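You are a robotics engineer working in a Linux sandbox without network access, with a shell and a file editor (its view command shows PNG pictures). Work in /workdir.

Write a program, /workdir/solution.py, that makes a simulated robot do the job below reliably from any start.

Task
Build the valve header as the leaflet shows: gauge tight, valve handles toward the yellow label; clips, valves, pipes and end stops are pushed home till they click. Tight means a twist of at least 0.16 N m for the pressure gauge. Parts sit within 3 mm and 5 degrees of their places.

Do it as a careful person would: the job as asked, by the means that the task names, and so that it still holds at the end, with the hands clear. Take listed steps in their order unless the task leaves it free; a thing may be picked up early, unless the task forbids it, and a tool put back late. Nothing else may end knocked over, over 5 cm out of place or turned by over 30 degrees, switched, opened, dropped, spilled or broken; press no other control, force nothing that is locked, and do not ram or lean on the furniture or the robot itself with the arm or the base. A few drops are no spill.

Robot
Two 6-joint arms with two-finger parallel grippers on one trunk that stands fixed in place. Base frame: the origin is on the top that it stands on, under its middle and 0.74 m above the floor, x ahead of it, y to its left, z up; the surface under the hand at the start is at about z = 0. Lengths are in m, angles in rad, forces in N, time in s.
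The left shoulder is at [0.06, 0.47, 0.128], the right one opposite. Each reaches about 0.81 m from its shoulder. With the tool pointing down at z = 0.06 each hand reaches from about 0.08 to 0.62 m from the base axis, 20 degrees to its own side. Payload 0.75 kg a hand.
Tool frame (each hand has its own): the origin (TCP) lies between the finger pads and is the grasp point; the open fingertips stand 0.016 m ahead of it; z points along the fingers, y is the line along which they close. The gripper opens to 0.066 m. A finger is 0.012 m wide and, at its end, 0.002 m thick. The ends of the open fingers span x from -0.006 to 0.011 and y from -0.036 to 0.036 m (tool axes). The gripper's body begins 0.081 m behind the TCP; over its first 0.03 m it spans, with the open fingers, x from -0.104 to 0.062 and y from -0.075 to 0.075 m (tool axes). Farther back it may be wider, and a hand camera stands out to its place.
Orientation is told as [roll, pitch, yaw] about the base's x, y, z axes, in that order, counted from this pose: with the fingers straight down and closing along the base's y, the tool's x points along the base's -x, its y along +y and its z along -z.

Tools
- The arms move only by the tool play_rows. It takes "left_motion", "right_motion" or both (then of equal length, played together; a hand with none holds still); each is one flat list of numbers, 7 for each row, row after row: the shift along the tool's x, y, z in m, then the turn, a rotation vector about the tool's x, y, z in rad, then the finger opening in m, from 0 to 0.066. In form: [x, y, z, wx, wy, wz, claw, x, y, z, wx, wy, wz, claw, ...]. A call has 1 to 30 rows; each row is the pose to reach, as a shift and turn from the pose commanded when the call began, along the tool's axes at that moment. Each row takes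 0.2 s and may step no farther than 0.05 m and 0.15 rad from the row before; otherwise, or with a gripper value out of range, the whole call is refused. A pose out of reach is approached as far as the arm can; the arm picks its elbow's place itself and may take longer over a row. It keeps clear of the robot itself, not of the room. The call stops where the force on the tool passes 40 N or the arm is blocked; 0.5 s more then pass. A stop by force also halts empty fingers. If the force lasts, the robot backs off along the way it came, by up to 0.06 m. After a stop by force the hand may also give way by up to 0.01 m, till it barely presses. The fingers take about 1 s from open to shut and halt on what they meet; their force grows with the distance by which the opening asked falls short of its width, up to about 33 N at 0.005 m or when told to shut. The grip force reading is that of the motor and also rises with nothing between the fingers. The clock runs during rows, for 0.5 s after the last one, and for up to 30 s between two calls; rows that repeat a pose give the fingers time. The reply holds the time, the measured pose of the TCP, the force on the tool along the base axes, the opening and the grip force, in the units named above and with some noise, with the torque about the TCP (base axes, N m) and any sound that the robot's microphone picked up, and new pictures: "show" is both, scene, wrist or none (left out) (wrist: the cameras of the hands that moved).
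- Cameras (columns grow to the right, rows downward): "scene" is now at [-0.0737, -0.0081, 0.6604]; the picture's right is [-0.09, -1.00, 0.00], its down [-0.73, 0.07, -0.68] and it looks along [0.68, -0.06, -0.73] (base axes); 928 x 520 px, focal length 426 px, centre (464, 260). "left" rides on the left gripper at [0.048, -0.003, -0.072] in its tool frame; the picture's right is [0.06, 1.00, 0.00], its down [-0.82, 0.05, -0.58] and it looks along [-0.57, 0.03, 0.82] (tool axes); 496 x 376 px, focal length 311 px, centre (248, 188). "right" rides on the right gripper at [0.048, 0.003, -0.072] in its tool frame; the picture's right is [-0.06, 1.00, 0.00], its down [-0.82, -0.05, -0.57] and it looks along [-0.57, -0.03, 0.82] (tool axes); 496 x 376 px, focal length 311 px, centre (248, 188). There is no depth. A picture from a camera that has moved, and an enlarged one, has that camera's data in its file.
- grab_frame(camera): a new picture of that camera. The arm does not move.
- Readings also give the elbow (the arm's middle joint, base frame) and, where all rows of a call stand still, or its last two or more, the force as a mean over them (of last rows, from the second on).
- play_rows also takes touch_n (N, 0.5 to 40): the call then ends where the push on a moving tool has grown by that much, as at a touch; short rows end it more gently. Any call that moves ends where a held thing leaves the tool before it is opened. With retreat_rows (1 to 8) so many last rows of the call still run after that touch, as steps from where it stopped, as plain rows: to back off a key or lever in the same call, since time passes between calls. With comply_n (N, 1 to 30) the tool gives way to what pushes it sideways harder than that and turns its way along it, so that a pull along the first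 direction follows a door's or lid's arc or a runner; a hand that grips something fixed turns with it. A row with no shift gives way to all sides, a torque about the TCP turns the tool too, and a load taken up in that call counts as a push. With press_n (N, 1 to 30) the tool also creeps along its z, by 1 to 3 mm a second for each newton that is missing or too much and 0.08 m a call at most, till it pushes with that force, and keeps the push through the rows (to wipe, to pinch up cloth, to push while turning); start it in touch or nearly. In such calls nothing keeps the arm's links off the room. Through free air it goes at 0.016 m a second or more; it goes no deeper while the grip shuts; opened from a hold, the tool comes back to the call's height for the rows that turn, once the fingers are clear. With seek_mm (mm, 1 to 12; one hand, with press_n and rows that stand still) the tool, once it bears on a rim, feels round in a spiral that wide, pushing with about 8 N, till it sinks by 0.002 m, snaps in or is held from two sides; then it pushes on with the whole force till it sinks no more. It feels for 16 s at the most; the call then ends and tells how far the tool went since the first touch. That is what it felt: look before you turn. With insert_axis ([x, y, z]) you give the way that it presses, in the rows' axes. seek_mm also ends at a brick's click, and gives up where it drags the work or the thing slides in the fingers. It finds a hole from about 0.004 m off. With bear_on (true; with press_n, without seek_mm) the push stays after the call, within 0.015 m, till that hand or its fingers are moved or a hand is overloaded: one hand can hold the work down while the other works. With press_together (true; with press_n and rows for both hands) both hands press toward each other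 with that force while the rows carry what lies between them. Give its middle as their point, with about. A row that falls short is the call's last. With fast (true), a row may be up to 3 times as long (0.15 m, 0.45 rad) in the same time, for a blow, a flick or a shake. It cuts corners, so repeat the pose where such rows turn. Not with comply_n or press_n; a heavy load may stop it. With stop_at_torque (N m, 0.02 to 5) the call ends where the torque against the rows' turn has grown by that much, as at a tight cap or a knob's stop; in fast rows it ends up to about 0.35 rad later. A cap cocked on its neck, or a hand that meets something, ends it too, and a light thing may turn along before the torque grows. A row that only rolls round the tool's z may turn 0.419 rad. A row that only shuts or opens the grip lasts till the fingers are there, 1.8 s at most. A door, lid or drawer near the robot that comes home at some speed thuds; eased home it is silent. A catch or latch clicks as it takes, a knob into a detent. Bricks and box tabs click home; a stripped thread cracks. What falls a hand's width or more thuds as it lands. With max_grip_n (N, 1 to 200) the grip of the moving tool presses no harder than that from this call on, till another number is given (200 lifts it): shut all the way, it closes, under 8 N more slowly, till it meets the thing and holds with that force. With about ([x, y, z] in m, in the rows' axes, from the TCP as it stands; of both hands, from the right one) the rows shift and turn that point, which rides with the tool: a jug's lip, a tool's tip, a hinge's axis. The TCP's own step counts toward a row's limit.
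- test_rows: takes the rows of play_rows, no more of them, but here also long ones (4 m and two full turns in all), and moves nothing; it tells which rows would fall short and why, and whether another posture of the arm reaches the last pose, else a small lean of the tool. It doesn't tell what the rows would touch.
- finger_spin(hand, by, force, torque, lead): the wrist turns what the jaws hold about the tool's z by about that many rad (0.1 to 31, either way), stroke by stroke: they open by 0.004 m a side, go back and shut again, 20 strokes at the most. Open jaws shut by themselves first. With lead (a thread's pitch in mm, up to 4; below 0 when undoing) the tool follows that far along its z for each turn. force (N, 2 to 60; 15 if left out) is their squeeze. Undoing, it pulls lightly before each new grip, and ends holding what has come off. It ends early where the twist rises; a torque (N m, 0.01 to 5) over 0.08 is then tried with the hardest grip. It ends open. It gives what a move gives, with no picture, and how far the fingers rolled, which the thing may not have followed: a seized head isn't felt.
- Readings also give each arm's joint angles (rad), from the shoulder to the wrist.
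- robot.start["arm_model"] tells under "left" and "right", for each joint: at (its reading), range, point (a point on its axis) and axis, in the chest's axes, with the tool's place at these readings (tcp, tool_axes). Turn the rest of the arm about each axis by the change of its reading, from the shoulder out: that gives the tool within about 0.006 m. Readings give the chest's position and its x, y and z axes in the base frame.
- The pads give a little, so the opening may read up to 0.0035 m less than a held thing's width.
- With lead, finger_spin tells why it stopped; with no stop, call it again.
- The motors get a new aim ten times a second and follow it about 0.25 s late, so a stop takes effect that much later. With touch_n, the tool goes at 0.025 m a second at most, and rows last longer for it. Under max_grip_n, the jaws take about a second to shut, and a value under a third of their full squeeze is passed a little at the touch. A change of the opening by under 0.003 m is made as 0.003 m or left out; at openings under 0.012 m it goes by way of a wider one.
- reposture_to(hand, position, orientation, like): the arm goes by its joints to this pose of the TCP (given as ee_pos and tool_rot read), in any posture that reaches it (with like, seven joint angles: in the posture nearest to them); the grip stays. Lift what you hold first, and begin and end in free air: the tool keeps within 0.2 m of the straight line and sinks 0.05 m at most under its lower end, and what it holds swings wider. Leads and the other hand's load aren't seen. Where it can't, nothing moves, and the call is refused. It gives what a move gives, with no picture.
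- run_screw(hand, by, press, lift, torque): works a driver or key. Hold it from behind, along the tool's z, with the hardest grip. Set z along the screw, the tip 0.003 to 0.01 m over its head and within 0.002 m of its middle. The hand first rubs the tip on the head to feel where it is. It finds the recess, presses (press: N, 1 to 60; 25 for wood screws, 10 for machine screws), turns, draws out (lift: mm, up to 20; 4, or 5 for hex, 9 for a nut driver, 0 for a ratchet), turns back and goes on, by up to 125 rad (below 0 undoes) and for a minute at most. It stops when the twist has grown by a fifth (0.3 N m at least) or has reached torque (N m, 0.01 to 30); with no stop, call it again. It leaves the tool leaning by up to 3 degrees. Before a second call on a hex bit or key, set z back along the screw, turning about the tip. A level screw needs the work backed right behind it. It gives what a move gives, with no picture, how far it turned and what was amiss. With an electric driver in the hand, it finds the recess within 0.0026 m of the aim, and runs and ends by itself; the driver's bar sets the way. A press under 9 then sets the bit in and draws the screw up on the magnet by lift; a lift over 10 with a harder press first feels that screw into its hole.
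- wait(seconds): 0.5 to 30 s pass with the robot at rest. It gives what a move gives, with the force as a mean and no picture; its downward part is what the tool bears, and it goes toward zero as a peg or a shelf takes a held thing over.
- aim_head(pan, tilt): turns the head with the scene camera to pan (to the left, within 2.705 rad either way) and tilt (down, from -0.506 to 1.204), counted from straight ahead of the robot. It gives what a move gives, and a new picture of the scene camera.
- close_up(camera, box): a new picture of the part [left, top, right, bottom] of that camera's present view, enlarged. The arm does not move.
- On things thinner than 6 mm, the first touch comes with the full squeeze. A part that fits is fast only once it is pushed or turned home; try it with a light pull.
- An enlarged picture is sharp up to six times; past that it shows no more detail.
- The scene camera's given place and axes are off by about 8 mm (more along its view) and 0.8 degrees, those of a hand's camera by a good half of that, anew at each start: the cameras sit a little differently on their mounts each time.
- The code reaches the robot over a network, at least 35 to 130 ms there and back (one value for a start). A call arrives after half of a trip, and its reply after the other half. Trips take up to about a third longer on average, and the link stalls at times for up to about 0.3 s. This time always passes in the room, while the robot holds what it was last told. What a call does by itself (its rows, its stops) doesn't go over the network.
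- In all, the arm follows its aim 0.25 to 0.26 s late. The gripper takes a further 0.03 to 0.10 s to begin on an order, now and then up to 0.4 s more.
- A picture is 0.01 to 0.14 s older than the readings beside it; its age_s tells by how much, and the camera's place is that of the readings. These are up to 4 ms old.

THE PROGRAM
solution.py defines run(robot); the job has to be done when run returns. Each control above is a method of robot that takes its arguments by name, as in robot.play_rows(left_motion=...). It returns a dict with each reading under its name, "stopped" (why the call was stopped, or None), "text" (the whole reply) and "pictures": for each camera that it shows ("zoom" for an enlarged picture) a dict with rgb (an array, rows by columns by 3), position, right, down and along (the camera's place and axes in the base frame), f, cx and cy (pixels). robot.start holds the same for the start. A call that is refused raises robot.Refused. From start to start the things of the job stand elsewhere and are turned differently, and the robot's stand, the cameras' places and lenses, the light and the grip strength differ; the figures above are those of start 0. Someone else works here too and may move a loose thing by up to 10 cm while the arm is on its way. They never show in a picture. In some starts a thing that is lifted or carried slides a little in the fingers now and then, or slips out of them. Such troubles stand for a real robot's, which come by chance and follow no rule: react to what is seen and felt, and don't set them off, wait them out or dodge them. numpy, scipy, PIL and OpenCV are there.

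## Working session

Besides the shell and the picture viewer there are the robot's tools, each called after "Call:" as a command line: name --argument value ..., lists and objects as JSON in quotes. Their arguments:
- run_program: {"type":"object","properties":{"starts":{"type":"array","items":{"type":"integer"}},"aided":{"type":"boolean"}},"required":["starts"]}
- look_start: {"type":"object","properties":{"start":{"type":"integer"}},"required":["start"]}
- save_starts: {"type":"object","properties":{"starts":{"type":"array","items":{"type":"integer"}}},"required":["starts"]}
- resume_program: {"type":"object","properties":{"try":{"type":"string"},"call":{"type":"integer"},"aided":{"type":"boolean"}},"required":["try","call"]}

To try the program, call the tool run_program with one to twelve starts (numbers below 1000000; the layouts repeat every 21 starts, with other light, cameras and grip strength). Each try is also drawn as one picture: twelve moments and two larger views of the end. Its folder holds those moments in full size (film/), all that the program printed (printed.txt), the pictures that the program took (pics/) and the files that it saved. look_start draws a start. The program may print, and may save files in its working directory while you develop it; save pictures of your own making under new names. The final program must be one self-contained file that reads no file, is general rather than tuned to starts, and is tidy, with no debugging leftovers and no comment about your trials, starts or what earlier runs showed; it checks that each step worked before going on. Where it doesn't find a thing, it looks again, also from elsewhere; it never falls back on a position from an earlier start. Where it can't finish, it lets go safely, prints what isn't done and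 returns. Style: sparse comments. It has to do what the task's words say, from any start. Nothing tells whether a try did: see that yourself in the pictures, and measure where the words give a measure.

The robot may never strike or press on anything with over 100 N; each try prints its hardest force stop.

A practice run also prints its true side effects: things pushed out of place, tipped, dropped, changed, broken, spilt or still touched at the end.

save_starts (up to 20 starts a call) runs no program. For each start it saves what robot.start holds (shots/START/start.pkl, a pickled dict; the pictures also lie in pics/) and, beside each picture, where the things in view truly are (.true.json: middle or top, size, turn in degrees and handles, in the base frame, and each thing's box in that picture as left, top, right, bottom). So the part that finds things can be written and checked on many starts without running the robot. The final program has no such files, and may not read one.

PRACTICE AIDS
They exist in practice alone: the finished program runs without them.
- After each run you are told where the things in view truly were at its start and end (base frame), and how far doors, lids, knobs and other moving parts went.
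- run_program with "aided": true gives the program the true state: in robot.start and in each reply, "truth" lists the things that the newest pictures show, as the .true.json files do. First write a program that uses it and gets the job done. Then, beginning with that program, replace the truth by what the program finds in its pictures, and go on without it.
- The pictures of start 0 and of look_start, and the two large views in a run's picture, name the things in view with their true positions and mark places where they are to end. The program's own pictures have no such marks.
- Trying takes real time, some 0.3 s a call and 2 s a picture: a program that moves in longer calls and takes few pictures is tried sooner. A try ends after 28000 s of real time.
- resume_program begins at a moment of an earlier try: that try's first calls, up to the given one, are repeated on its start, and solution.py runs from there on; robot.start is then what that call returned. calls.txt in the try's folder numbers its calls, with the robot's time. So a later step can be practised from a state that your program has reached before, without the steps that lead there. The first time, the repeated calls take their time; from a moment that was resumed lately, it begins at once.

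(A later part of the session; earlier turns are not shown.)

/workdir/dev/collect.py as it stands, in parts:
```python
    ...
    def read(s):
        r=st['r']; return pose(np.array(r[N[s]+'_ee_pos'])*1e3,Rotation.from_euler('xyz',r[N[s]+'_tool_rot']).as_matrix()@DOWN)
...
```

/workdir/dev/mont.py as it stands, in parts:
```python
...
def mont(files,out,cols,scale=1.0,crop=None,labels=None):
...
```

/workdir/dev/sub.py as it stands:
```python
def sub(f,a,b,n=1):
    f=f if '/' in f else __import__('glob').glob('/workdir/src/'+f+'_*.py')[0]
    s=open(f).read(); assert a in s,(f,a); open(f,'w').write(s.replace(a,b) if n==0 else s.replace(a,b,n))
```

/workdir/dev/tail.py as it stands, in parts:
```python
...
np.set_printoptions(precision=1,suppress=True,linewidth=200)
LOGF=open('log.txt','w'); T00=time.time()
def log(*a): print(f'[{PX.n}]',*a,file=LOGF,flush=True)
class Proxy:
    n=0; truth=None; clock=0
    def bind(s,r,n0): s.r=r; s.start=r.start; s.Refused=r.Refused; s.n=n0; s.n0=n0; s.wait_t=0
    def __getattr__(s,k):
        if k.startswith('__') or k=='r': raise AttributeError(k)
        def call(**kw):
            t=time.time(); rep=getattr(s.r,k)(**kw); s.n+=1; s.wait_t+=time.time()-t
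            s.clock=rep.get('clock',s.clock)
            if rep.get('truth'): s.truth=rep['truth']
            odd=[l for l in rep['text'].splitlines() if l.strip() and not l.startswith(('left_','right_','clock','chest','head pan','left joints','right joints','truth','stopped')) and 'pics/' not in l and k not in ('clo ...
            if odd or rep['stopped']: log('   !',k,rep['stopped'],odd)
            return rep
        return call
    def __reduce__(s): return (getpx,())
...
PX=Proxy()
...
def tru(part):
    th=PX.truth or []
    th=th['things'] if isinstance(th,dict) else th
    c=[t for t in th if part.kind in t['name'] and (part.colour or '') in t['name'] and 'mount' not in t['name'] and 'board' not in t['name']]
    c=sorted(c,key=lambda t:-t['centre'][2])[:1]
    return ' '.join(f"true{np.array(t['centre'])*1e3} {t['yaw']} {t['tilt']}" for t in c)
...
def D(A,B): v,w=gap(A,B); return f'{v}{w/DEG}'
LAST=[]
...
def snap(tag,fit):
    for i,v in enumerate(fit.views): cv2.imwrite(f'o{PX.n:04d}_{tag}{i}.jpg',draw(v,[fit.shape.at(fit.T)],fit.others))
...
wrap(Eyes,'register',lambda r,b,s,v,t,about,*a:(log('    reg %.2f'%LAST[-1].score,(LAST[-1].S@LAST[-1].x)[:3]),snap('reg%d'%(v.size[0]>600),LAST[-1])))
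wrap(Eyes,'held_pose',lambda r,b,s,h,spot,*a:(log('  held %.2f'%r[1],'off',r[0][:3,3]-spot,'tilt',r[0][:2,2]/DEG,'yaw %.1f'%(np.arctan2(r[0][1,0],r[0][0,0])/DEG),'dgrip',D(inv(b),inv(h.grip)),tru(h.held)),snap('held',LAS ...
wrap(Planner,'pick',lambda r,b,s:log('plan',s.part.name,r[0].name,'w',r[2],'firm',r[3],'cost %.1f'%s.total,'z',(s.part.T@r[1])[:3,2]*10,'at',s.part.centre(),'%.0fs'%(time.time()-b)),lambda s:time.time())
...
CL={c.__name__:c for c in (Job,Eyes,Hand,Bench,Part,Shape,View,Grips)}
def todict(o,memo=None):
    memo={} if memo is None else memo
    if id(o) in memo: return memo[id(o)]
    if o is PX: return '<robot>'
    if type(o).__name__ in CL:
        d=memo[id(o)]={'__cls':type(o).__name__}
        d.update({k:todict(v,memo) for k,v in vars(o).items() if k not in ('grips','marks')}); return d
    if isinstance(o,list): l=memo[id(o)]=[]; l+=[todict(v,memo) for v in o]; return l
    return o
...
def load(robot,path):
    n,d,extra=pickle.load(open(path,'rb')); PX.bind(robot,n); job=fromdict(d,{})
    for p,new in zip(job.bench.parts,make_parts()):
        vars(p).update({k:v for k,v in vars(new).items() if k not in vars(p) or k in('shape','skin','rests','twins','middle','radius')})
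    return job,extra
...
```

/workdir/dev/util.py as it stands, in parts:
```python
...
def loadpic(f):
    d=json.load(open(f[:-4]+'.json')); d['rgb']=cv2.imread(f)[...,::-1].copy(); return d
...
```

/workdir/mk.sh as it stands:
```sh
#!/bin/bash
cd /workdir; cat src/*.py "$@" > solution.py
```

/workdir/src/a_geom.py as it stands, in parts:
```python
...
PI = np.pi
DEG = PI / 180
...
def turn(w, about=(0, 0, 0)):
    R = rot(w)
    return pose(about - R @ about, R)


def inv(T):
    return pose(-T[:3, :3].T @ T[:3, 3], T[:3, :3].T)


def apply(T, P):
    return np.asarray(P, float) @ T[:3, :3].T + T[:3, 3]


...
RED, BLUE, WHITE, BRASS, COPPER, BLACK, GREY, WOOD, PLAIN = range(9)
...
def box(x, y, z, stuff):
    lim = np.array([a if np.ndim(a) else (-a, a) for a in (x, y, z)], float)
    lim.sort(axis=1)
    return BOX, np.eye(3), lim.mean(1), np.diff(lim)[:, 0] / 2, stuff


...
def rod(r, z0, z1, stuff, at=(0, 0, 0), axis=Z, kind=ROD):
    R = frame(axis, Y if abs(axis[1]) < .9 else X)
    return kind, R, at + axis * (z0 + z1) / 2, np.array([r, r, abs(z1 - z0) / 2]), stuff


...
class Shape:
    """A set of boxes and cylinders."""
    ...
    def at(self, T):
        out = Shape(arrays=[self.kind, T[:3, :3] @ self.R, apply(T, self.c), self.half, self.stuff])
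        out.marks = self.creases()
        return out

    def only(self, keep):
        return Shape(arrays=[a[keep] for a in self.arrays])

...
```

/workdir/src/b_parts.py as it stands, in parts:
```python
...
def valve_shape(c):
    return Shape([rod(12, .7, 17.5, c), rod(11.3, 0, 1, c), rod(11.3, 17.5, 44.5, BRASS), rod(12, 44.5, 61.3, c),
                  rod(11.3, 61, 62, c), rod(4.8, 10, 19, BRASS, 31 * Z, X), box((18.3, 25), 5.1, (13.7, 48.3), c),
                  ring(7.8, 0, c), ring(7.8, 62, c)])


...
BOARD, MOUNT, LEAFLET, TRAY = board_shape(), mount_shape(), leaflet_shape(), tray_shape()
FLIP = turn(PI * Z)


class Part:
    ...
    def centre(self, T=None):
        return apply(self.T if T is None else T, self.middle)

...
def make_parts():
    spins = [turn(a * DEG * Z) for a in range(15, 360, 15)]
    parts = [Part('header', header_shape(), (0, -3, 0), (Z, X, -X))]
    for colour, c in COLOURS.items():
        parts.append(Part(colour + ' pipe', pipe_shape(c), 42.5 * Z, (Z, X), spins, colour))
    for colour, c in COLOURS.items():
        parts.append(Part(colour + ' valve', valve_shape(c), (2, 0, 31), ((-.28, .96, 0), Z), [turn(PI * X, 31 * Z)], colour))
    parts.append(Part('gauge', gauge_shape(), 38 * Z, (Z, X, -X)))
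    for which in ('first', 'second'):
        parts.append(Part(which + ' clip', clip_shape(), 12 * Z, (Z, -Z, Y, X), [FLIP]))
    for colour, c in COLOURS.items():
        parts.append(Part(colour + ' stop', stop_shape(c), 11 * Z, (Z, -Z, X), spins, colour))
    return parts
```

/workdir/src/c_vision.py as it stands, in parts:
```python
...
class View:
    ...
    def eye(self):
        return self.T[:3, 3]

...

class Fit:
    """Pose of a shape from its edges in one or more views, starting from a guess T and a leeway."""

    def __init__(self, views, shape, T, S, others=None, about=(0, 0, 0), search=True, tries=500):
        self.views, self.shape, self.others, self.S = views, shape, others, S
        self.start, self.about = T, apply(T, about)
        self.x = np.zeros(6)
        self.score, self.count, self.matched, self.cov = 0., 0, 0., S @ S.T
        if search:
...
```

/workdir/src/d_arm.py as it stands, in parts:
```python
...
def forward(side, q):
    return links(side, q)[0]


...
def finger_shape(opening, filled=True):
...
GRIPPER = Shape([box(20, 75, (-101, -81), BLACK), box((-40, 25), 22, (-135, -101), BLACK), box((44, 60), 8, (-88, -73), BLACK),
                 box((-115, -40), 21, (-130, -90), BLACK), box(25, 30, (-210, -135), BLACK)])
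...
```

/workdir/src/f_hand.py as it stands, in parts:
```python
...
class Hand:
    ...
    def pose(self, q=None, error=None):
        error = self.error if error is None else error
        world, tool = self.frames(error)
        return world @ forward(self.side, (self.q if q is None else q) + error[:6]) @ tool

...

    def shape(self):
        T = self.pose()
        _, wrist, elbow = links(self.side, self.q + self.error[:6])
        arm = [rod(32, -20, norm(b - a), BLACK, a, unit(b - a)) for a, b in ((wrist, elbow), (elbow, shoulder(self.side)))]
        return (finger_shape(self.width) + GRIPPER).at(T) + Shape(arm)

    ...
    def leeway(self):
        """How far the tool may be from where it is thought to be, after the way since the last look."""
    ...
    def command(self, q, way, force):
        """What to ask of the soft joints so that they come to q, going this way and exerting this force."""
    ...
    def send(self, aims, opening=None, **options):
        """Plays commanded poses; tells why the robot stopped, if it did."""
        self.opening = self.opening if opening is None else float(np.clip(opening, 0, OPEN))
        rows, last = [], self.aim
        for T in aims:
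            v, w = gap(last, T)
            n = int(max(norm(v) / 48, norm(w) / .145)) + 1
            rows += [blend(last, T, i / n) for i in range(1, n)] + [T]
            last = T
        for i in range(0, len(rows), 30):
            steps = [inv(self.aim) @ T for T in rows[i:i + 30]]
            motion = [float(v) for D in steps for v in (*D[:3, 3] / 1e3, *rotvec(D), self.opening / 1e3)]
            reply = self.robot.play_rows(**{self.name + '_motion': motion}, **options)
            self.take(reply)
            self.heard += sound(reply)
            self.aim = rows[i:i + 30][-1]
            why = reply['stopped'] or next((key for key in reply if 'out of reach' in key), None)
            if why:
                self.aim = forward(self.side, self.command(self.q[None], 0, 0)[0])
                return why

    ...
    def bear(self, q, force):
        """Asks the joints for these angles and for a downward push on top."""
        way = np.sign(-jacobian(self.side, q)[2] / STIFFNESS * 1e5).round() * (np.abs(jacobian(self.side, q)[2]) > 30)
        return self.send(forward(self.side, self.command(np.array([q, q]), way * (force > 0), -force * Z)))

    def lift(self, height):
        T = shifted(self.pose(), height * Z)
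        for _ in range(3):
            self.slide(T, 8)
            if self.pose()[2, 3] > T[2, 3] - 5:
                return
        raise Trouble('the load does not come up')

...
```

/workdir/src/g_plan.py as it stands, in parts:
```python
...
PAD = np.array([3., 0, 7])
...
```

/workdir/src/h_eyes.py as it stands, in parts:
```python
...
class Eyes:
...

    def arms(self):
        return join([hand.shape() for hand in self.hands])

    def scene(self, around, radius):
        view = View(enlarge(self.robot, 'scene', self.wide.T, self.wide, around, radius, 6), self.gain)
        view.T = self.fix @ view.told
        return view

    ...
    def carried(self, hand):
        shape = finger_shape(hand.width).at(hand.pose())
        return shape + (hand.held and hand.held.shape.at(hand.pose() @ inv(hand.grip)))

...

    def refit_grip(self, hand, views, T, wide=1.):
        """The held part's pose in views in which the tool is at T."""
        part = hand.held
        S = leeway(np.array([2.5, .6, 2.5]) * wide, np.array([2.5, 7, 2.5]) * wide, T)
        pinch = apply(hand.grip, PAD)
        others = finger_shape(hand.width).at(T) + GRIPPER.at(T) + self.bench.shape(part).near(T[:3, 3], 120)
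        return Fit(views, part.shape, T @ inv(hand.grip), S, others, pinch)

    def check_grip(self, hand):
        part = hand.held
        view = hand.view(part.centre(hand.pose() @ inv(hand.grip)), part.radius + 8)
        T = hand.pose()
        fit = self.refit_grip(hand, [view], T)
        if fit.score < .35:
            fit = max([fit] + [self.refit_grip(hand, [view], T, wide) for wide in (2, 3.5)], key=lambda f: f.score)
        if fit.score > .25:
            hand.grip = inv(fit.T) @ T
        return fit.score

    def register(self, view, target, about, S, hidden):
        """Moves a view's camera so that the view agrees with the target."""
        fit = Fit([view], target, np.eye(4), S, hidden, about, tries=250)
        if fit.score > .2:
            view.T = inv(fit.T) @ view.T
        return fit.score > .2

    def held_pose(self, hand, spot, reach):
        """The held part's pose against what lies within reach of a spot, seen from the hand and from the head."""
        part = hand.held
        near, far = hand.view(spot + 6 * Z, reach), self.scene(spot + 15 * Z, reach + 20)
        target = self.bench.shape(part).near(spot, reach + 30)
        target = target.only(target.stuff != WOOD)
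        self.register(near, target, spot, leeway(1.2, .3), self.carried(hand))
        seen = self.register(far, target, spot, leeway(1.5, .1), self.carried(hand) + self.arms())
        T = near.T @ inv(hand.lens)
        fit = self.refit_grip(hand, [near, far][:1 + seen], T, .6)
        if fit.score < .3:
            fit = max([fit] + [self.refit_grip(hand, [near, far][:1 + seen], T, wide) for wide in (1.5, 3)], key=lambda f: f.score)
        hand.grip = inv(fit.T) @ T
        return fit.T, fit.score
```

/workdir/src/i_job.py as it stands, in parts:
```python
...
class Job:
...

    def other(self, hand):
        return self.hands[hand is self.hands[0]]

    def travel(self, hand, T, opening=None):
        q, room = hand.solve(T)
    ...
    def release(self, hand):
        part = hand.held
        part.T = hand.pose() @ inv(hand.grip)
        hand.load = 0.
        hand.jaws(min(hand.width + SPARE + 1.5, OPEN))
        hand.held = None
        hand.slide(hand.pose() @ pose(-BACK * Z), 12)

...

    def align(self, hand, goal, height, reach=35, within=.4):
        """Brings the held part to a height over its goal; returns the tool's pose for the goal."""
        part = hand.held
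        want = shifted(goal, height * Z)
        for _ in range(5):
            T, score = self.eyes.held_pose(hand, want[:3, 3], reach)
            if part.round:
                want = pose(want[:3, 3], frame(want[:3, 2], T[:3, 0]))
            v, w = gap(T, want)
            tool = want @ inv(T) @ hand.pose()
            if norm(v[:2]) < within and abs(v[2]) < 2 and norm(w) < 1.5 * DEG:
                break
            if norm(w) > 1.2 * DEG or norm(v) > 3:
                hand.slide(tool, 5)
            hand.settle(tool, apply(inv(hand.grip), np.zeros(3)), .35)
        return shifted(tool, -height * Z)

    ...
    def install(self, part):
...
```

```bash
cd /workdir; python3 - <<'E'
exec(open('dev/sub.py').read())
s=open('src/h_eyes.py').read()
i=s.index('    def register(')
s=s[:i]+'''    def held_pose(self, hand, spot, reach):
        """The held part's pose against what lies within reach of a spot, seen from the hand, then from the head."""
        part = hand.held
        target = self.bench.shape(part).near(spot, reach + 30)
        target = target.only(target.stuff != WOOD)
        near = hand.view(spot + 6 * Z, max(reach, 45))
        tool = hand.pose()
        grip = self.refit_grip(hand, near, .5)
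        T = tool @ inv(hand.grip)
        aim = Fit([near], target, np.eye(4), leeway(1.2, .3), self.carried(hand), spot, tries=250)
        cov = moved_cov(grip.cov, spot - grip.about) * 2 + np.diag([.3] * 3 + [.2 * DEG] * 3) ** 2
        if aim.score > .2:
            T, tool, cov = inv(aim.T) @ T, inv(aim.T) @ tool, cov + 2 * aim.cov
        else:
            cov = cov + aim.S @ aim.S.T
        far = self.scene(spot + 15 * Z, reach + 20)
        arms = self.other(hand).shape() + hand.shape(tool)
        sight = Fit([far], target, np.eye(4), leeway(1.5, .1), arms + part.shape.at(T), spot, tries=250)
        if sight.score > .2:
            far.T = inv(sight.T) @ far.T
            fit = Fit([far], part.shape, T, np.linalg.cholesky(cov), arms + target, apply(inv(T), spot), tries=250)
            if fit.score > .2:
                T = fit.T
        return T, grip.score
'''
open('src/h_eyes.py','w').write(s)
sub('h','''    def refit_grip(self, hand, views, T, wide=1.):
        """The held part's pose in views in which the tool is at T."""
        part = hand.held
        S = leeway(np.array([2.5, .6, 2.5]) * wide, np.array([2.5, 7, 2.5]) * wide, T)
        pinch = apply(hand.grip, PAD)
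        others = finger_shape(hand.width).at(T) + GRIPPER.at(T) + self.bench.shape(part).near(T[:3, 3], 120)
        return Fit(views, part.shape, T @ inv(hand.grip), S, others, pinch)

    def check_grip(self, hand):
        part = hand.held
        view = hand.view(part.centre(hand.pose() @ inv(hand.grip)), part.radius + 8)
        T = hand.pose()
        fit = self.refit_grip(hand, [view], T)
        if fit.score < .35:
            fit = max([fit] + [self.refit_grip(hand, [view], T, wide) for wide in (2, 3.5)], key=lambda f: f.score)
        if fit.score > .25:
            hand.grip = inv(fit.T) @ T
        return fit.score
''','''    def refit_grip(self, hand, view, wide=1.):
        """Finds how the held part sits in the fingers."""
        part, T = hand.held, hand.pose()
        others = finger_shape(hand.width).at(T) + GRIPPER.at(T) + self.bench.shape(part).near(T[:3, 3], 120)
        fits = []
        for factor in (wide, 2, 3.5):
            S = leeway(np.array([2.5, .6, 2.5]) * factor, np.array([2.5, 7, 2.5]) * factor, T)
            fits.append(Fit([view], part.shape, T @ inv(hand.grip), S, others, apply(hand.grip, PAD)))
            if fits[-1].score > .3:
                break
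        fit = max(fits, key=lambda f: f.score - .02 * fits.index(f))
        if fit.score > .22:
            hand.grip = inv(fit.T) @ T
        return fit

    def check_grip(self, hand):
        part = hand.held
        return self.refit_grip(hand, hand.view(part.centre(hand.pose() @ inv(hand.grip)), part.radius + 8)).score
''')
sub('h','''    def arms(self):''','''    def other(self, hand):
        return self.hands[hand is self.hands[0]]

    def arms(self):''')
sub('f','''    def shape(self):
        T = self.pose()
''','''    def shape(self, T=None):
        T = self.pose() if T is None else T
''')
sub('c','''class Fit:''','''def moved_cov(cov, by):
    """A covariance of shift and turn, told for a point that lies by so much from the present one."""
    A = np.eye(6)
    A[:3, 3:] = np.cross(np.eye(3), by).T
    return A @ cov @ A.T


class Fit:''')
sub('f','''    def lift(self, height):''','''    def seek(self, force, radius):
        """Feels for the mouth below and sinks into it; tells why that ended."""
        return self.send([self.aim] * 2, press_n=force, seek_mm=radius, insert_axis=list(self.aim[:3, :3].T @ -Z))

    def lift(self, height):''')
sub('f','''                self.aim = forward(self.side, self.command(self.q[None], 0, 0)[0])
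''','''                self.aim = self.read if 'the measured one' in why else forward(self.side, self.command(self.q[None], 0, 0)[0])
''')
t=open('dev/tail.py').read()
import re
t=re.sub(r"wrap\(Eyes,'register'.*\n","",t)
t=t.replace("snap('held',LAST[-1])),lambda s,h,*a:h.grip)","log('     fits',[round(f.score,2) for f in LAST[-4:]],[(f.S@f.x)[:3] for f in LAST[-3:]]),snap('heldA',LAST[-4]),snap('heldB',LAST[-1])),lambda s,h,*a:h.grip)")
open('dev/tail.py','w').write(t)
E
cat > dev/x.py <<'E'
def test(job,h,tool,goal):
    p=h.held
    log('seek',h.seek(12,4),D(tool,h.pose()),h.force)
    for f in (8,14,20,26,32):
        h.bear(h.q,f); robot_=job.robot; robot_.grab_frame(camera='scene'); log(tru(p),D(tool,h.pose()))
    h.bear(h.q,0)
    v=job.eyes.scene(goal[:3,3]+20*Z,50); cv2.imwrite(f'a{PX.n}.jpg',v.raw[...,::-1])
    for f in (-4,-8,-12):
        h.bear(h.q,f); job.robot.grab_frame(camera='scene'); log(tru(p),D(tool,h.pose()))
    h.bear(h.q,0); job.release(h); p.T,p.home=goal,True
def main(robot):
    job,(tool,goal)=load(robot,'/workdir/runs/027_start2/state175.pkl')
    h=job.hands[1]; p=h.held
    tool=job.align(h,goal,21,within=1)
    test(job,h,tool,goal)
    Job.seat=test
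    job.bench['red valve'].twins=job.bench['red valve'].twins[:1]
    job.install(job.bench['red valve'])
E
sed -i 's/way \* (force > 0)/way * np.sign(force)/' src/f_hand.py
sed -i 's/def align(self, hand, goal, height, reach=35, within=.4)/def align(self, hand, goal, height, reach=35, within=1.)/; /hand.settle(tool, apply(inv(hand.grip), np.zeros(3)), .35)/d; s/if norm(w) > 1.2 \* DEG or norm(v) > 3:/if True:/' src/i_job.py
./mk.sh dev/tail.py dev/x.py
```

```text
(no output)
```

Call:
resume_program --try "027_start2" --call 175 --aided true

```text
start 2: the program ran to its end; ended at 321 s after 77 calls; force stops 2, the hardest at 42 N; side effects: none; picture: runs/029_start2/film.png
truly, at the start (base frame, m): brass header middle [0.575, 0.041, 0.039], turned 90.0 degrees; saddle clip middle [0.496, -0.232, 0.024], turned 131.0 degrees; saddle clip middle [0.64, 0.295, 0.016], turned 89.0 degrees; pressure gauge middle [0.354, 0.359, 0.025], turned 148.0 degrees; red push-fit valve middle [0.527, -0.185, 0.045], turned 90.0 degrees; white push-fit valve middle [0.472, -0.169, 0.024], turned 178.0 degrees; blue push-fit valve middle [0.386, -0.212, 0.024], turned -52.0 degrees; red pipe length middle [0.52, 0.285, 0.057], turned 90.0 degrees; white pipe length middle [0.445, 0.285, 0.057], turned 90.0 degrees; blue pipe length middle [0.37, 0.285, 0.057], turned 90.0 degrees; red end stop middle [0.672, -0.035, 0.011], turned -67.0 degrees; white end stop middle [0.479, 0.416, 0.011], turned -64.0 degrees; blue end stop middle [0.391, -0.297, 0.025], turned 128.0 degrees; leaflet middle [0.186, 0.146, 0.133], turned 88.0 degrees; header mount middle [0.425, 0.05, 0.042], turned 90.0 degrees; valve header board middle [0.485, 0.05, 0.016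], turned 90.0 degrees
truly, at the end (base frame, m): brass header middle [0.425, 0.04, 0.066], turned 90.0 degrees; saddle clip middle [0.506, -0.097, 0.024], turned 67.0 degrees; saddle clip middle [0.64, 0.295, 0.016], turned 89.0 degrees; pressure gauge middle [0.354, 0.359, 0.025], turned 148.0 degrees; red push-fit valve middle [0.431, -0.03, 0.105], turned 90.0 degrees; white push-fit valve middle [0.592, 0.015, 0.024], turned 91.0 degrees; blue push-fit valve middle [0.386, -0.212, 0.024], turned -52.0 degrees; red pipe length middle [0.52, 0.285, 0.057], turned 90.0 degrees; white pipe length middle [0.445, 0.285, 0.057], turned 90.0 degrees; blue pipe length middle [0.37, 0.285, 0.057], turned 90.0 degrees; red end stop middle [0.672, -0.035, 0.011], turned -67.0 degrees; white end stop middle [0.479, 0.416, 0.011], turned -64.0 degrees; blue end stop middle [0.391, -0.297, 0.025], turned 128.0 degrees; header mount middle [0.425, 0.049, 0.042], turned 90.0 degrees; valve header board middle [0.485, 0.05, 0.016], turned 90.0 degrees; scrap tray middle [0.3, 0.495, 0.013], turned 90.0 degrees
```

```bash
cd /workdir; cut -c1-260 runs/029_start2/log.txt | head -100
```

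```text
[177]   held 0.34 off [ 0.2  0.8 -1.4] tilt [0.1 0.2] yaw -0.9 dgrip [-1.9  0.7 -0.6][ 4.5  0.4 -4. ] true[431.  27. 124.] -92.0 180
[177]      fits [0.34, 0.54, 0.28, 0.39] [array([ 0.1, -2.2,  0.3]), array([-1.1, -1.1, -0.9]), array([0.1, 0.1, 0.3])]
[178]    ! play_rows stopped in row 2 (right hand): it sank and bears again, or is held from two sides; the commanded pose is now the measured one ['the right tool went since the first touch: [-0.001, -0.0006, -0.0166]']
[178] seek stopped in row 2 (right hand): it sank and bears again, or is held from two sides; the commanded pose is now the measured one [0.1 2.2 0.9][ 2.  -0.9 -1. ] [1.4 1.5 0.8]
[179]     bear 8 [-0.1  0.  -0.1][-0.1  0.  -0.2] F [4.4 3.7 4.8] None
[180] true[432.  27. 105.] -92.0 179 [-0.   2.2  0.9][ 1.9 -0.9 -1.2]
[181]     bear 14 [ 0.   0.  -0.1][-0.1  0.1 -0.2] F [-0.4 -1.1 12.3] None
[182] true[432.  27. 105.] -92.0 179 [-0.   2.2  0.8][ 1.8 -0.8 -1.4]
[183]     bear 20 [-0.1  0.  -0.1][-0.1  0.2 -0.2] F [ 0.  -1.6 21.5] None
[184] true[432.  27. 105.] -92.0 179 [-0.1  2.2  0.7][ 1.6 -0.6 -1.7]
[185]     bear 26 [ 0.2 -0.1 -0.2][-0.   0.3 -0.4] F [-1.2 -0.8 31.2] None
[186] true[432.  27. 105.] -93.0 179 [0.1 2.1 0.5][ 1.6 -0.4 -2.1]
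[187]     bear 32 [-0.1 -0.2 -0.2][ 0.   0.3 -0.3] F [-1.3 -2.2 37.6] None
[188] true[432.  27. 105.] -93.0 179 [0.  1.9 0.3][ 1.6 -0.1 -2.3]
[189]     bear 0 [ 0.3 -0.4  1.6][-0.2 -0.2 -0.3] F [ 0.5 -0.3 -6.8] None
[191]     bear -4 [ 5.6  4.4 32.5][ 2.6 -2.4 -0.6] F [ 0.2  0.3 -5.7] None
[192] true[438.  32. 139.] -94.0 179 [ 5.9  5.9 34.4][ 4.1 -2.7 -3.2]
[193]     bear -8 [ 5.3  4.1 45.6][ 4.1 -2.9 -1.1] F [ 2.   2.2 -4.8] None
[194] true[443.  36. 185.] -95.0 175 [11.3 10.  80. ][ 8.2 -5.6 -4.3]
[195]     bear -12 [ 4.5  1.  63.8][ 5.7 -4.4 -1.3] F [ 1.7  0.7 -6.3] None
[196] true[448.  38. 250.] -95.0 168 [ 15.7  11.  143.7][14.  -9.8 -5.5]
[197]     bear 0 [ 0.7 -0.5  4.2][ 0.3 -0.4 -0.2] F [ 4.6  2.5 -3.5] None
[198]    ! play_rows None ['heard: thud, thud']
[198]     jaws 49.8 -> 50.3 0.0
[199]     slide [-1.3 -1.5 18.2][ 1.5 -1.3 -0.3] F [-0.2  1.4  0.4] load 0.0
[199] plan red valve right w 37.3 firm True cost 0.1 z [ 0.7  2.5 -9.7] at [ 529.6 -168.2   45.1] 0s
[201]   locate right 0.34 n227 [-0.3 -0.3 -0.3][ 0.   0.1 -0.1]
[202]   spot red valve 0.63 [-1.   0.  -0.1][ 0.3  1.  14. ]
[203]     slide [-0.2  1.   6.7][ 0.6 -0.4 -0.1] F [-5.9 -3.  -1.1] load 0.0
[204]   locate right 0.36 n155 [-0.1 -1.  -0.3][ 0.1  0.  -0. ]
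[205]   spot red valve 0.58 [ 0.6  0.4 -0. ][ 0.5 -0.6  1.3]
[206]     slide [-1.3  0.1  0.2][ 0.3 -0.  -0. ] F [ 0.5 -0.3 -2.2] load 0.0
[208]     settle [ 0.1 -0.5 -1.4] 2
[209]     jaws 0 -> 36.3 28.4
[210]     slide [-1.6 -0.5  3.1][ 0.1 -0.  -0.1] F [-1.5 -0.6 -1.4] load 0.4
[211]   grip 0.38 w36.3 [ 1.1 -0.8 -0.1][0.1 0.1 0.3] true[ 526. -185.   76.] 90.0 0
[211]  put True [433.3 -10.4  73.5] z [ 0.   2.7 -9.6] 0s
[213]   locate right 0.35 n317 [ 0.1 -0.8 -0.5][ 0.   0.1 -0.3]
[214]   grip 0.36 w36.3 [-0.4 -0.6 -0.2][ 0.6 -0.6  0.6] true[432. -29. 138.] 89.0 1
[215]     slide [1.4 1.7 2.1][ 0.3 -0.5 -0. ] F [7.2 8.7 1. ] load 0.4
[217]   held 0.36 off [2.4 1.5 1.6] tilt [-1.3 -0.8] yaw -0.2 dgrip [ 0.5  0.3 -0.1][-0.3  0.4  0.1] true[434. -27. 126.] 90.0 2
[217]      fits [0.36, 0.36, 0.33, 0.16] [array([0.1, 0.2, 0.3]), array([-0.5, -0.2,  0.3]), array([ 0.5, -0. ,  0.3])]
[218]     slide [2.2 0.1 1.9][ 0.2 -0.3 -0.3] F [5.6 5.5 0.7] load 0.4
[220]   held 0.37 off [ 2.5 -0.7  1.7] tilt [-0.3 -0.3] yaw -0.5 dgrip [-0.   0.1  0. ][-0.1 -0.   0. ] true[434. -29. 126.] 90.0 1
[220]      fits [0.16, 0.37, 0.33, 0.16] [array([ 0.1, -0. , -0. ]), array([-0.5, -0.4, -0.2]), array([ 0.4, -0. ,  0.3])]
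[221]     slide [-0.1 -0.3  1.5][-0.2  0.1  0.2] F [2.4 2.9 0.5] load 0.4
[223]   held 0.38 off [ 0.1 -1.1  0.8] tilt [-0.   0.1] yaw -0.0 dgrip [-0. -0. -0.][-0.  -0.   0.1] true[432. -29. 124.] 90.0 1
[223]      fits [0.16, 0.38, 0.32, 0.16] [array([-0., -0., -0.]), array([-0.3, -0.4, -0.2]), array([-0.3, -0. ,  0. ])]
[224]     slide [-0.5  0.9 -1.8][-0.1 -0.1  0.1] F [8.2 8.3 1.1] load 0.4
[226]   held 0.36 off [-0.  -1.3 -3.5] tilt [-0.3 -0. ] yaw -0.0 dgrip [ 0.  0. -0.][ 0.  -0.  -0.1] true[431. -29. 122.] 90.0 1
[226]      fits [0.16, 0.36, 0.33, 0.15] [array([0., 0., 0.]), array([-0.4,  0.4,  1.1]), array([ 0.3, -0. ,  0.2])]
[227]     slide [-0.9 -0.4  0. ][-0.2  0.1 -0.1] F [-4.  -3.6 -3.1] load 0.4
[229]   held 0.38 off [-0.7 -1.7 -0.9] tilt [-0.2 -0. ] yaw -0.1 dgrip [-0.1  0.   0.3][-0.2  0.1 -0.2] true[431. -29. 125.] 90.0 1
[229]      fits [0.15, 0.38, 0.36, 0.15] [array([-0.1, -0.1, -0.3]), array([-0.7,  0.5,  0.8]), array([ 0.3, -0. ,  0.2])]
[230]     slide [-0.5  0.1  2.5][ 0.2 -0.3  0.1] F [5.5 6.5 1.9] load 0.4
[231]    ! play_rows None ['the right tool went since the first touch: [-0.0016, 0.0003, -0.0048]']
[231] seek None [-1.4  0.9  2.7][ 1.2 -1.8 -0.9] [ -7.8 -15.   12.1]
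[232]    ! play_rows stopped in row 2 (right hand): the force on the tool passed its limit at 40 N (the readings are from after the stop); the commanded pose is now the measured one ['heard: snap', 'stops so far: 1, the hardest at 40 N']
[232]     bear 8 [-0.3  1.7 -6.8][ 0.7 -0.8 -0.8] F [-9.1 -9.1 -4.4] stopped in row 2 (right hand): the force on the tool passed its limit at 40 N (the readings are from after the stop); the commanded pose is now the measured one
[233] true[431. -28. 105.] 90.0 2 [-1.7  2.5 -4.2][ 1.9 -2.5 -1.6]
[234]    ! play_rows None ['stops so far: 1, the hardest at 40 N']
[234]     bear 14 [-0.1  0.  -0.2][-0.2  0.1  0. ] F [ 2.9  3.8 21.6] None
[235] true[431. -28. 105.] 90.0 2 [-1.8  2.5 -4.4][ 1.7 -2.4 -1.6]
[236]    ! play_rows None ['stops so far: 1, the hardest at 40 N']
[236]     bear 20 [-0.1 -0.2 -0.3][-0.  0.  0.] F [-1.2 -0.9 25.7] None
[237] true[431. -29. 105.] 90.0 1 [-1.9  2.3 -4.7][ 1.7 -2.4 -1.6]
[238]    ! play_rows None ['stops so far: 1, the hardest at 40 N']
[238]     bear 26 [ 0.2 -0.2 -0.3][-0.   0.2  0. ] F [-6.4 -5.5 32.8] None
[239] true[431. -29. 105.] 91.0 0 [-1.7  2.1 -5. ][ 1.6 -2.3 -1.5]
[240]    ! play_rows stopped in row 2 (right hand): the force on the tool passed its limit at 42 N (the readings are from after the stop); the commanded pose is now the measured one ['stops so far: 2, the hardest at 42 N']
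[240]     bear 32 [ 0.3 -0.4  0.3][0.1 0.2 0.1] F [3.6 3.6 3.4] stopped in row 2 (right hand): the force on the tool passed its limit at 42 N (the readings are from after the stop); the commanded pose is now the measured one
[241] true[431. -29. 105.] 91.0 0 [-1.4  1.7 -4.7][ 1.7 -2.  -1.5]
[242]    ! play_rows None ['stops so far: 2, the hardest at 42 N']
[242]     bear 0 [0. 0. 0.][ 0.  -0.  -0.1] F [7.6 7.3 2. ] None
[244]    ! play_rows None ['stops so far: 2, the hardest at 42 N']
[244]     bear -4 [-0.1 -0.2  0.8][-0.  0. -0.] F [  2.7   1.9 -11.7] None
[245] true[431. -29. 106.] 91.0 1 [-1.5  1.5 -3.9][ 1.7 -2.1 -1.6]
[246]    ! play_rows None ['stops so far: 2, the hardest at 42 N']
[246]     bear -8 [-0.3  2.2 10.5][ 0.8 -0.8  0.2] F [  1.5   1.8 -11.2] None
[247] true[430. -26. 116.] 90.0 2 [-1.7  3.7  6.6][ 2.5 -2.8 -1.4]
[248]    ! play_rows None ['stops so far: 2, the hardest at 42 N']
[248]     bear -12 [-1.6  5.4 19.1][ 2.  -1.5  0.3] F [  2.4   3.6 -11.1] None
[249] true[429. -20. 135.] 89.0 6 [-3.3  9.1 25.8][ 4.5 -4.3 -1.1]
[250]    ! play_rows None ['stops so far: 2, the hardest at 42 N']
[250]     bear 0 [-0.7 -0.2 -1.7][-0.3 -0.   0.2] F [ 5.   5.  -1.4] None
[251]    ! play_rows None ['stops so far: 2, the hardest at 42 N']
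[251]     jaws 49.9 -> 50.4 0.1
[252]    ! play_rows None ['stops so far: 2, the hardest at 42 N']
[252]     slide [-1.3 -0.7 -0.4][-0.1 -0.1  0.1] F [-2.1 -3.1 -2.8] load 0.0
[252] END t=321 real=177 robot=172
```

```bash
cd /workdir; ls runs/029_start2/pics | tr '\n' ' '; cat runs/029_start2/pics/*_zoom.json | head -c 500; cat dev/util.py; sed -i "s/'truth','stopped'))/'truth','stopped','stops so far'))/" dev/tail.py
```

```text
212_zoom.json 212_zoom.png 213_zoom.json 213_zoom.png 214_zoom.json 214_zoom.png 217_scene.json 217_scene.png 219_scene.json 219_scene.png 221_scene.json 221_scene.png 223_scene.json 223_scene.png 225_scene.json 225_scene.png 227_zoom.json 227_zoom.png 229_scene.json 229_scene.png 231_scene.json 231_scene.png 233_scene.json 233_scene.png 238_right.json 238_right.png 239_zoom.json 239_zoom.png 241_right.json 241_right.png 242_zoom.json 242_zoom.png 249_zoom.json 249_zoom.png 251_right.json 251_right.png 252_zoom.json 252_zoom.png 254_zoom.json 254_zoom.png 255_zoom.json 255_zoom.png 257_zoom.json 257_zoom.png 258_zoom.json 258_zoom.png 261_zoom.json 261_zoom.png 262_zoom.json 262_zoom.png 264_zoom.json 264_zoom.png 265_zoom.json 265_zoom.png 267_zoom.json 267_zoom.png 268_zoom.json 268_zoom.png 273_scene.json 273_scene.png 275_scene.json 275_scene.png 277_scene.json 277_scene.png 279_scene.json 279_scene.png 281_scene.json 281_scene.png 283_zoom.json 283_zoom.png 285_scene.json 285_scene.png 287_scene.json 287_scene.png 289_scene.json 289_scene.png {"position": [-0.075, -0.0, 0.6579], "right": [-0.0007, -1.0, 0.0], "down": [-0.7522, 0.0005, -0.6589], "along": [0.6589, -0.0005, -0.7522], "f": 2378.6, "cx": 604.7, "cy": 325.9, "age_s": 0.016}{"position": [0.4307, -0.0031, 0.2157], "right": [0.9568, -0.2876, -0.0416], "down": [-0.2903, -0.9402, -0.1782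], "along": [0.0121, 0.1826, -0.9831], "f": 491.6, "cx": 285.9, "cy": 214.9, "age_s": 0.038}{"position": [-0.075, -0.0, 0.6579], "right": [-0.0007, -1.0, 0.0], "down": [-0.7522, 0.0005, -0.6589]import sys,glob,json,pickle,time
sys.path.insert(0,'/workdir/dev')
for f in sorted(glob.glob('/workdir/src/*.py')): exec(compile(open(f).read(),f,'exec'))
from mont import mont
np.set_printoptions(precision=2,suppress=True,linewidth=170)
def loadpic(f):
    d=json.load(open(f[:-4]+'.json')); d['rgb']=cv2.imread(f)[...,::-1].copy(); return d
def draw(view,items,others=None,k=1,gamma=1):
    im=cv2.resize(np.ascontiguousarray((255*(view.raw[...,::-1]/255.)**gamma).astype(np.uint8)),None,fx=k,fy=k,interpolation=cv2.INTER_CUBIC)
    for i,sh in enumerate(items):
        e=Edges(view,sh,others,2000)
        for u,b in zip(e.uv,e.border): cv2.circle(im,tuple(((u+.5)*k*8-4).astype(int)),7,[(0,255,0),(255,0,255),(255,255,0)][i%3] if b else (0,160,255),-1,cv2.LINE_AA,3)
    return im
NAME={-1:'left',1:'right'}
def readT(r,s): return pose(np.array(r[NAME[s]+'_ee_pos'])*1e3,Rotation.from_euler('xyz',r[NAME[s]+'_tool_rot']).as_matrix()@DOWN)
def readq(r,s): return np.delete(np.array(r[NAME[s]+'_joint angles']),2)
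def truth(s): return {(t['name'],i):t for i,t in enumerate(json.load(open(f'/workdir/shots/{s}/pics/000_scene.true.json'))['things'])}
```

```bash
cd /workdir; cat > dev/t.py <<'E'
exec(open('dev/util.py').read())
a=cv2.imread('runs/029_start2/pics/255_zoom.png'); b=cv2.imread('runs/029_start2/pics/283_zoom.png'); c=cv2.imread('runs/026_start2/a3.jpg')
print(a.shape,c.shape)
mont([cv2.resize(c[:330,600:],None,fx=2,fy=2,interpolation=cv2.INTER_CUBIC),cv2.resize(b[60:390,300:628],None,fx=2,fy=2,interpolation=cv2.INTER_CUBIC)],'view/a.png',2)
E
python3 dev/t.py
```

```text
(520, 928, 3) (520, 928, 3)
```

View /workdir/view/a.png

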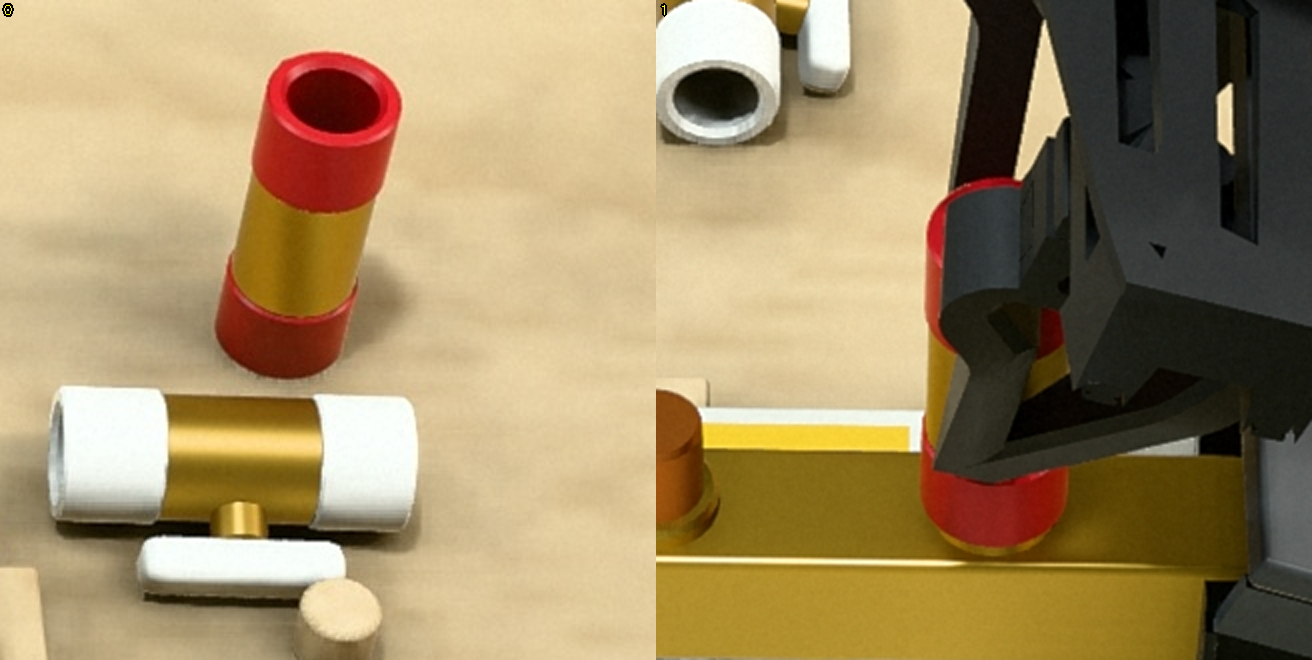

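```bash
cd /workdir; python3 - <<'E'
exec(open('dev/sub.py').read())
sub('b','''    return Shape([rod(12, .7, 17.5, c), rod(11.3, 0, 1, c), rod(11.3, 17.5, 44.5, BRASS), rod(12, 44.5, 61.3, c),
                  rod(11.3, 61, 62, c), rod(4.8, 10, 19, BRASS, 31 * Z, X), box((18.3, 25), 5.1, (13.7, 48.3), c),
''','''    return Shape([rod(12, .7, 16.8, c), rod(11.3, 0, 1, c), rod(11.3, 16.8, 43.8, BRASS), rod(12, 43.8, 61.3, c),
                  rod(11.3, 61, 62, c), rod(4.8, 10, 19, BRASS, 30 * Z, X), box((18.3, 25), 5.1, (12.6, 47.2), c),
''')
sub('b',"((-.28, .96, 0), Z), [turn(PI * X, 31 * Z)], colour))","((-.28, .96, 0), Z), (), colour))")
sub('b',"FLIP = turn(PI * Z)\n","FLIP = turn(PI * Z)\nUPEND = {'valve': turn(PI * X, 31 * Z), 'pipe': turn(PI * X, 42.5 * Z)}\n")
E
cat > dev/t.py <<'E'
exec(open('dev/util.py').read())
exec(open('dev/tail.py').read().split('def todict')[0].split('class Proxy')[0].replace("LOGF=open('log.txt','w')","LOGF=sys.stdout"))
fs=sorted(glob.glob('runs/013_start2/pics/*_zoom.png')+glob.glob('runs/013_start0/pics/*_zoom.png')+glob.glob('runs/012_start1*/pics/*_zoom.png'))
print(len(fs))
for f in fs: 
    p=loadpic(f); print(f,p['f'],end='; ')
E
python3 dev/t.py | head -c 1500; sed -n 1,60p dev/t3.py
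```

```text
43
runs/012_start13/pics/004_zoom.png 1278.0; runs/012_start13/pics/005_zoom.png 1278.0; runs/012_start14/pics/004_zoom.png 1279.8; runs/012_start14/pics/005_zoom.png 1279.8; runs/012_start15/pics/004_zoom.png 1273.4; runs/012_start15/pics/005_zoom.png 1273.4; runs/012_start16/pics/004_zoom.png 1277.0; runs/012_start16/pics/005_zoom.png 1277.0; runs/013_start0/pics/004_zoom.png 1755.9; runs/013_start0/pics/005_zoom.png 1298.8; runs/013_start0/pics/006_zoom.png 1301.4; runs/013_start0/pics/007_zoom.png 1215.6; runs/013_start0/pics/008_zoom.png 2547.3; runs/013_start0/pics/010_zoom.png 2547.3; runs/013_start0/pics/011_zoom.png 2543.0; runs/013_start0/pics/012_zoom.png 2543.0; runs/013_start0/pics/013_zoom.png 2543.0; runs/013_start0/pics/015_zoom.png 2543.0; runs/013_start0/pics/016_zoom.png 2543.0; runs/013_start0/pics/017_zoom.png 2547.3; runs/013_start0/pics/018_zoom.png 2547.3; runs/013_start0/pics/041_zoom.png 311.2; runs/013_start0/pics/044_zoom.png 311.2; runs/013_start0/pics/052_zoom.png 311.2; runs/013_start0/pics/055_zoom.png 311.2; runs/013_start0/pics/064_zoom.png 311.2; runs/013_start0/pics/068_zoom.png 311.2; runs/013_start2/pics/004_zoom.png 1750.8; runs/013_start2/pics/005_zoom.png 1299.3; runs/013_start2/pics/006_zoom.png 1298.2; runs/013_start2/pics/007_zoom.png 1229.7; runs/013_start2/pics/008_zoom.png 2378.6; runs/013_start2/pics/009_zoom.png 2374.6; runs/013_start2/pics/011_zoom.png 2374.6; runs/013_start2/pics/012_zoom.png 2374.6; runs/013_start2/pics/013_exec(open("/workdir/dev/util.py").read())
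from scipy.optimize import least_squares
rows=[]
for st in (13,14,15,16):
    log=pickle.load(open(f'/workdir/runs/012_start{st}/log.pkl','rb'))
    for e in log:
        if e['tag'] in('look','move','fingers') and e['cmd'] is not None:
            s=e['side']; r=e['r']; q=inverse(s,readT(r,s))[0]; qc=inverse(s,e['cmd'])[0]; J=jacobian(s,q); J[:3]/=1e3
            W=np.r_[r[NAME[s]+'_force'],r[NAME[s]+'_torque']]
            T=forward(s,q+1e-4*np.eye(7,6,-1)); body=T[:,2,3]-100*T[:,2,2]; lever=(body[0]-body[1:])*10
            if e['tag']=='look': rows.append((J,W,lever,q-qc,q,np.sign(qc-e['q0'])))
J=np.array([r[0] for r in rows]); W=np.array([r[1] for r in rows]); lev=np.array([r[2] for r in rows]); dq=np.array([r[3] for r in rows]); way=np.array([r[5] for r in rows])
tau=np.einsum('nij,ni->nj',J,W); tp=np.einsum('nij,ni->nj',J[:,:3],W[:,:3])
for j in range(6):
    A=np.c_[dq[:,j],lev[:,j],way[:,j]]; c=np.linalg.lstsq(A,tau[:,j],rcond=None)[0]; print(j,c,np.std(tau[:,j]),np.std(tau[:,j]-A@c))
print(np.corrcoef(np.c_[tau,tp[:,4]].T))
print(W[:8]); print(J[0])
print('----')
Q=np.array([r[4] for r in rows])
Jw=J[:,:3,:3].copy()
sides=[]
for st in (13,14,15,16):
    for e in pickle.load(open(f'/workdir/runs/012_start{st}/log.pkl','rb')):
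        if e['tag']=='look': sides.append(e['side'])
for i,(q,s) in enumerate(zip(Q,sides)):
    w=links(s,q+1e-4*np.eye(4,6,-1))[1]; Jw[i]=(w[1:]-w[0]).T*10
for name,JJ in (('wrist',Jw),('tcp',J[:,:3,:3])):
  tau=np.einsum('nij,ni->nj',JJ,W[:,:3])
  for j in range(3):
    A=np.c_[dq[:,:3],lev[:,j],way[:,:3]]; c=np.linalg.lstsq(A,tau[:,j],rcond=None)[0]; print(name,j,c,'%.2f %.2f'%(np.std(tau[:,j]),np.std(tau[:,j]-A@c)))
print('====')
def model(p,JJ):
    t=p[:3]*(dq[:,:3]-np.r_[0,p[3:5]]*lev[:,:3]); H=JJ.transpose(0,2,1)@JJ+p[5]**2*np.eye(3)
    return (JJ@np.linalg.solve(H,t[...,None]))[...,0]
r=least_squares(lambda p:(model(p,Jw)-W[:,:3]).ravel(),[50,190,100,.045,.023,.1]); print(np.round(r.x*[1,1,1,1e3,1e3,1e3],1),r.fun.std(),W[:,:3].std())
for q in ([.75,.96,.78,0,.6,0],[.75,.66,1.24,0,.6,0],[.75,.3,1.5,0,.6,0]):
    w=links(1,np.array(q)+1e-4*np.eye(4,6,-1))[1]; JJ=(w[1:]-w[0]).T*10; A=JJ@np.linalg.inv(JJ.T@JJ+r.x[5]**2*np.eye(3))*r.x[:3]/100
    print(q,'Fr',heading(.75)@A,'Fz',A[2])
```

```bash
cd /workdir; python3 dev/t3.py | cut -c1-170 | grep -v '^ *\[' 
```

```text
0 [32.39  0.    0.08] 0.6947251848774291 0.6871505124653978
1 [41.94 -1.    0.84] 1.0368236644744386 0.9680805962596116
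2 [25.73 -0.31 -2.63] 3.0246520777431387 1.1326951826122453
3 [ 0.66 -0.24 -0.08] 0.23444109061506302 0.22191929921040077
4 [ 36.35 -17.36   0.88] 2.327407423858854 2.111508658049031
5 [ 1.33  0.   -0.09] 0.10349906040968812 0.03331884039282761
----
wrist 0 [39.14  0.28 -0.28  0.   -0.04 -0.09 -0.06] 0.35 0.27
wrist 1 [ 14.6  137.81  57.98  -5.8    0.01  -0.09   0.42] 1.75 0.31
wrist 2 [12.71 39.91 32.71 -3.73  0.09  0.35 -0.6 ] 0.88 0.36
tcp 0 [-7.93 -9.41 22.67 -0.   -0.13 -0.06 -0.06] 0.71 0.64
tcp 1 [ 5.12 54.74 26.55 -1.85 -0.    0.   -1.07] 1.08 0.60
tcp 2 [ -6.54 -44.58   3.22   2.88   0.02   0.46  -2.13] 3.07 0.98
====
```

```bash
cd /workdir; sed -n '176,180p;229,234p' runs/029_start2/calls.txt; sed -n '176,178p' runs/028_start2/calls.txt; python3 dev/t3.py | tail -5 | cut -c1-170
```

```text
176 238.5 s close_up
177 238.8 s close_up
178 244.0 s play_rows
179 245.0 s play_rows
180 245.1 s grab_frame
229 287.2 s close_up
230 288.6 s play_rows
231 307.2 s play_rows
232 308.2 s play_rows
233 308.3 s grab_frame
234 309.3 s play_rows
176 239.6 s play_rows
177 239.7 s grab_frame
178 251.5 s play_rows
====
[ 45.3 167.2  63.3  36.2  24.4  39.4] 3.2193584513667726 7.128301667233992
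[0.75, 0.96, 0.78, 0, 0.6, 0] Fr [-0.    7.83 -5.74] Fz [-0.   -1.79 -0.81]
[0.75, 0.66, 1.24, 0, 0.6, 0] Fr [-0.    5.53 -3.79] Fz [-0.   -2.07 -0.8 ]
[0.75, 0.3, 1.5, 0, 0.6, 0] Fr [-0.    5.25 -2.95] Fz [-0.   -1.35 -1.38]
```

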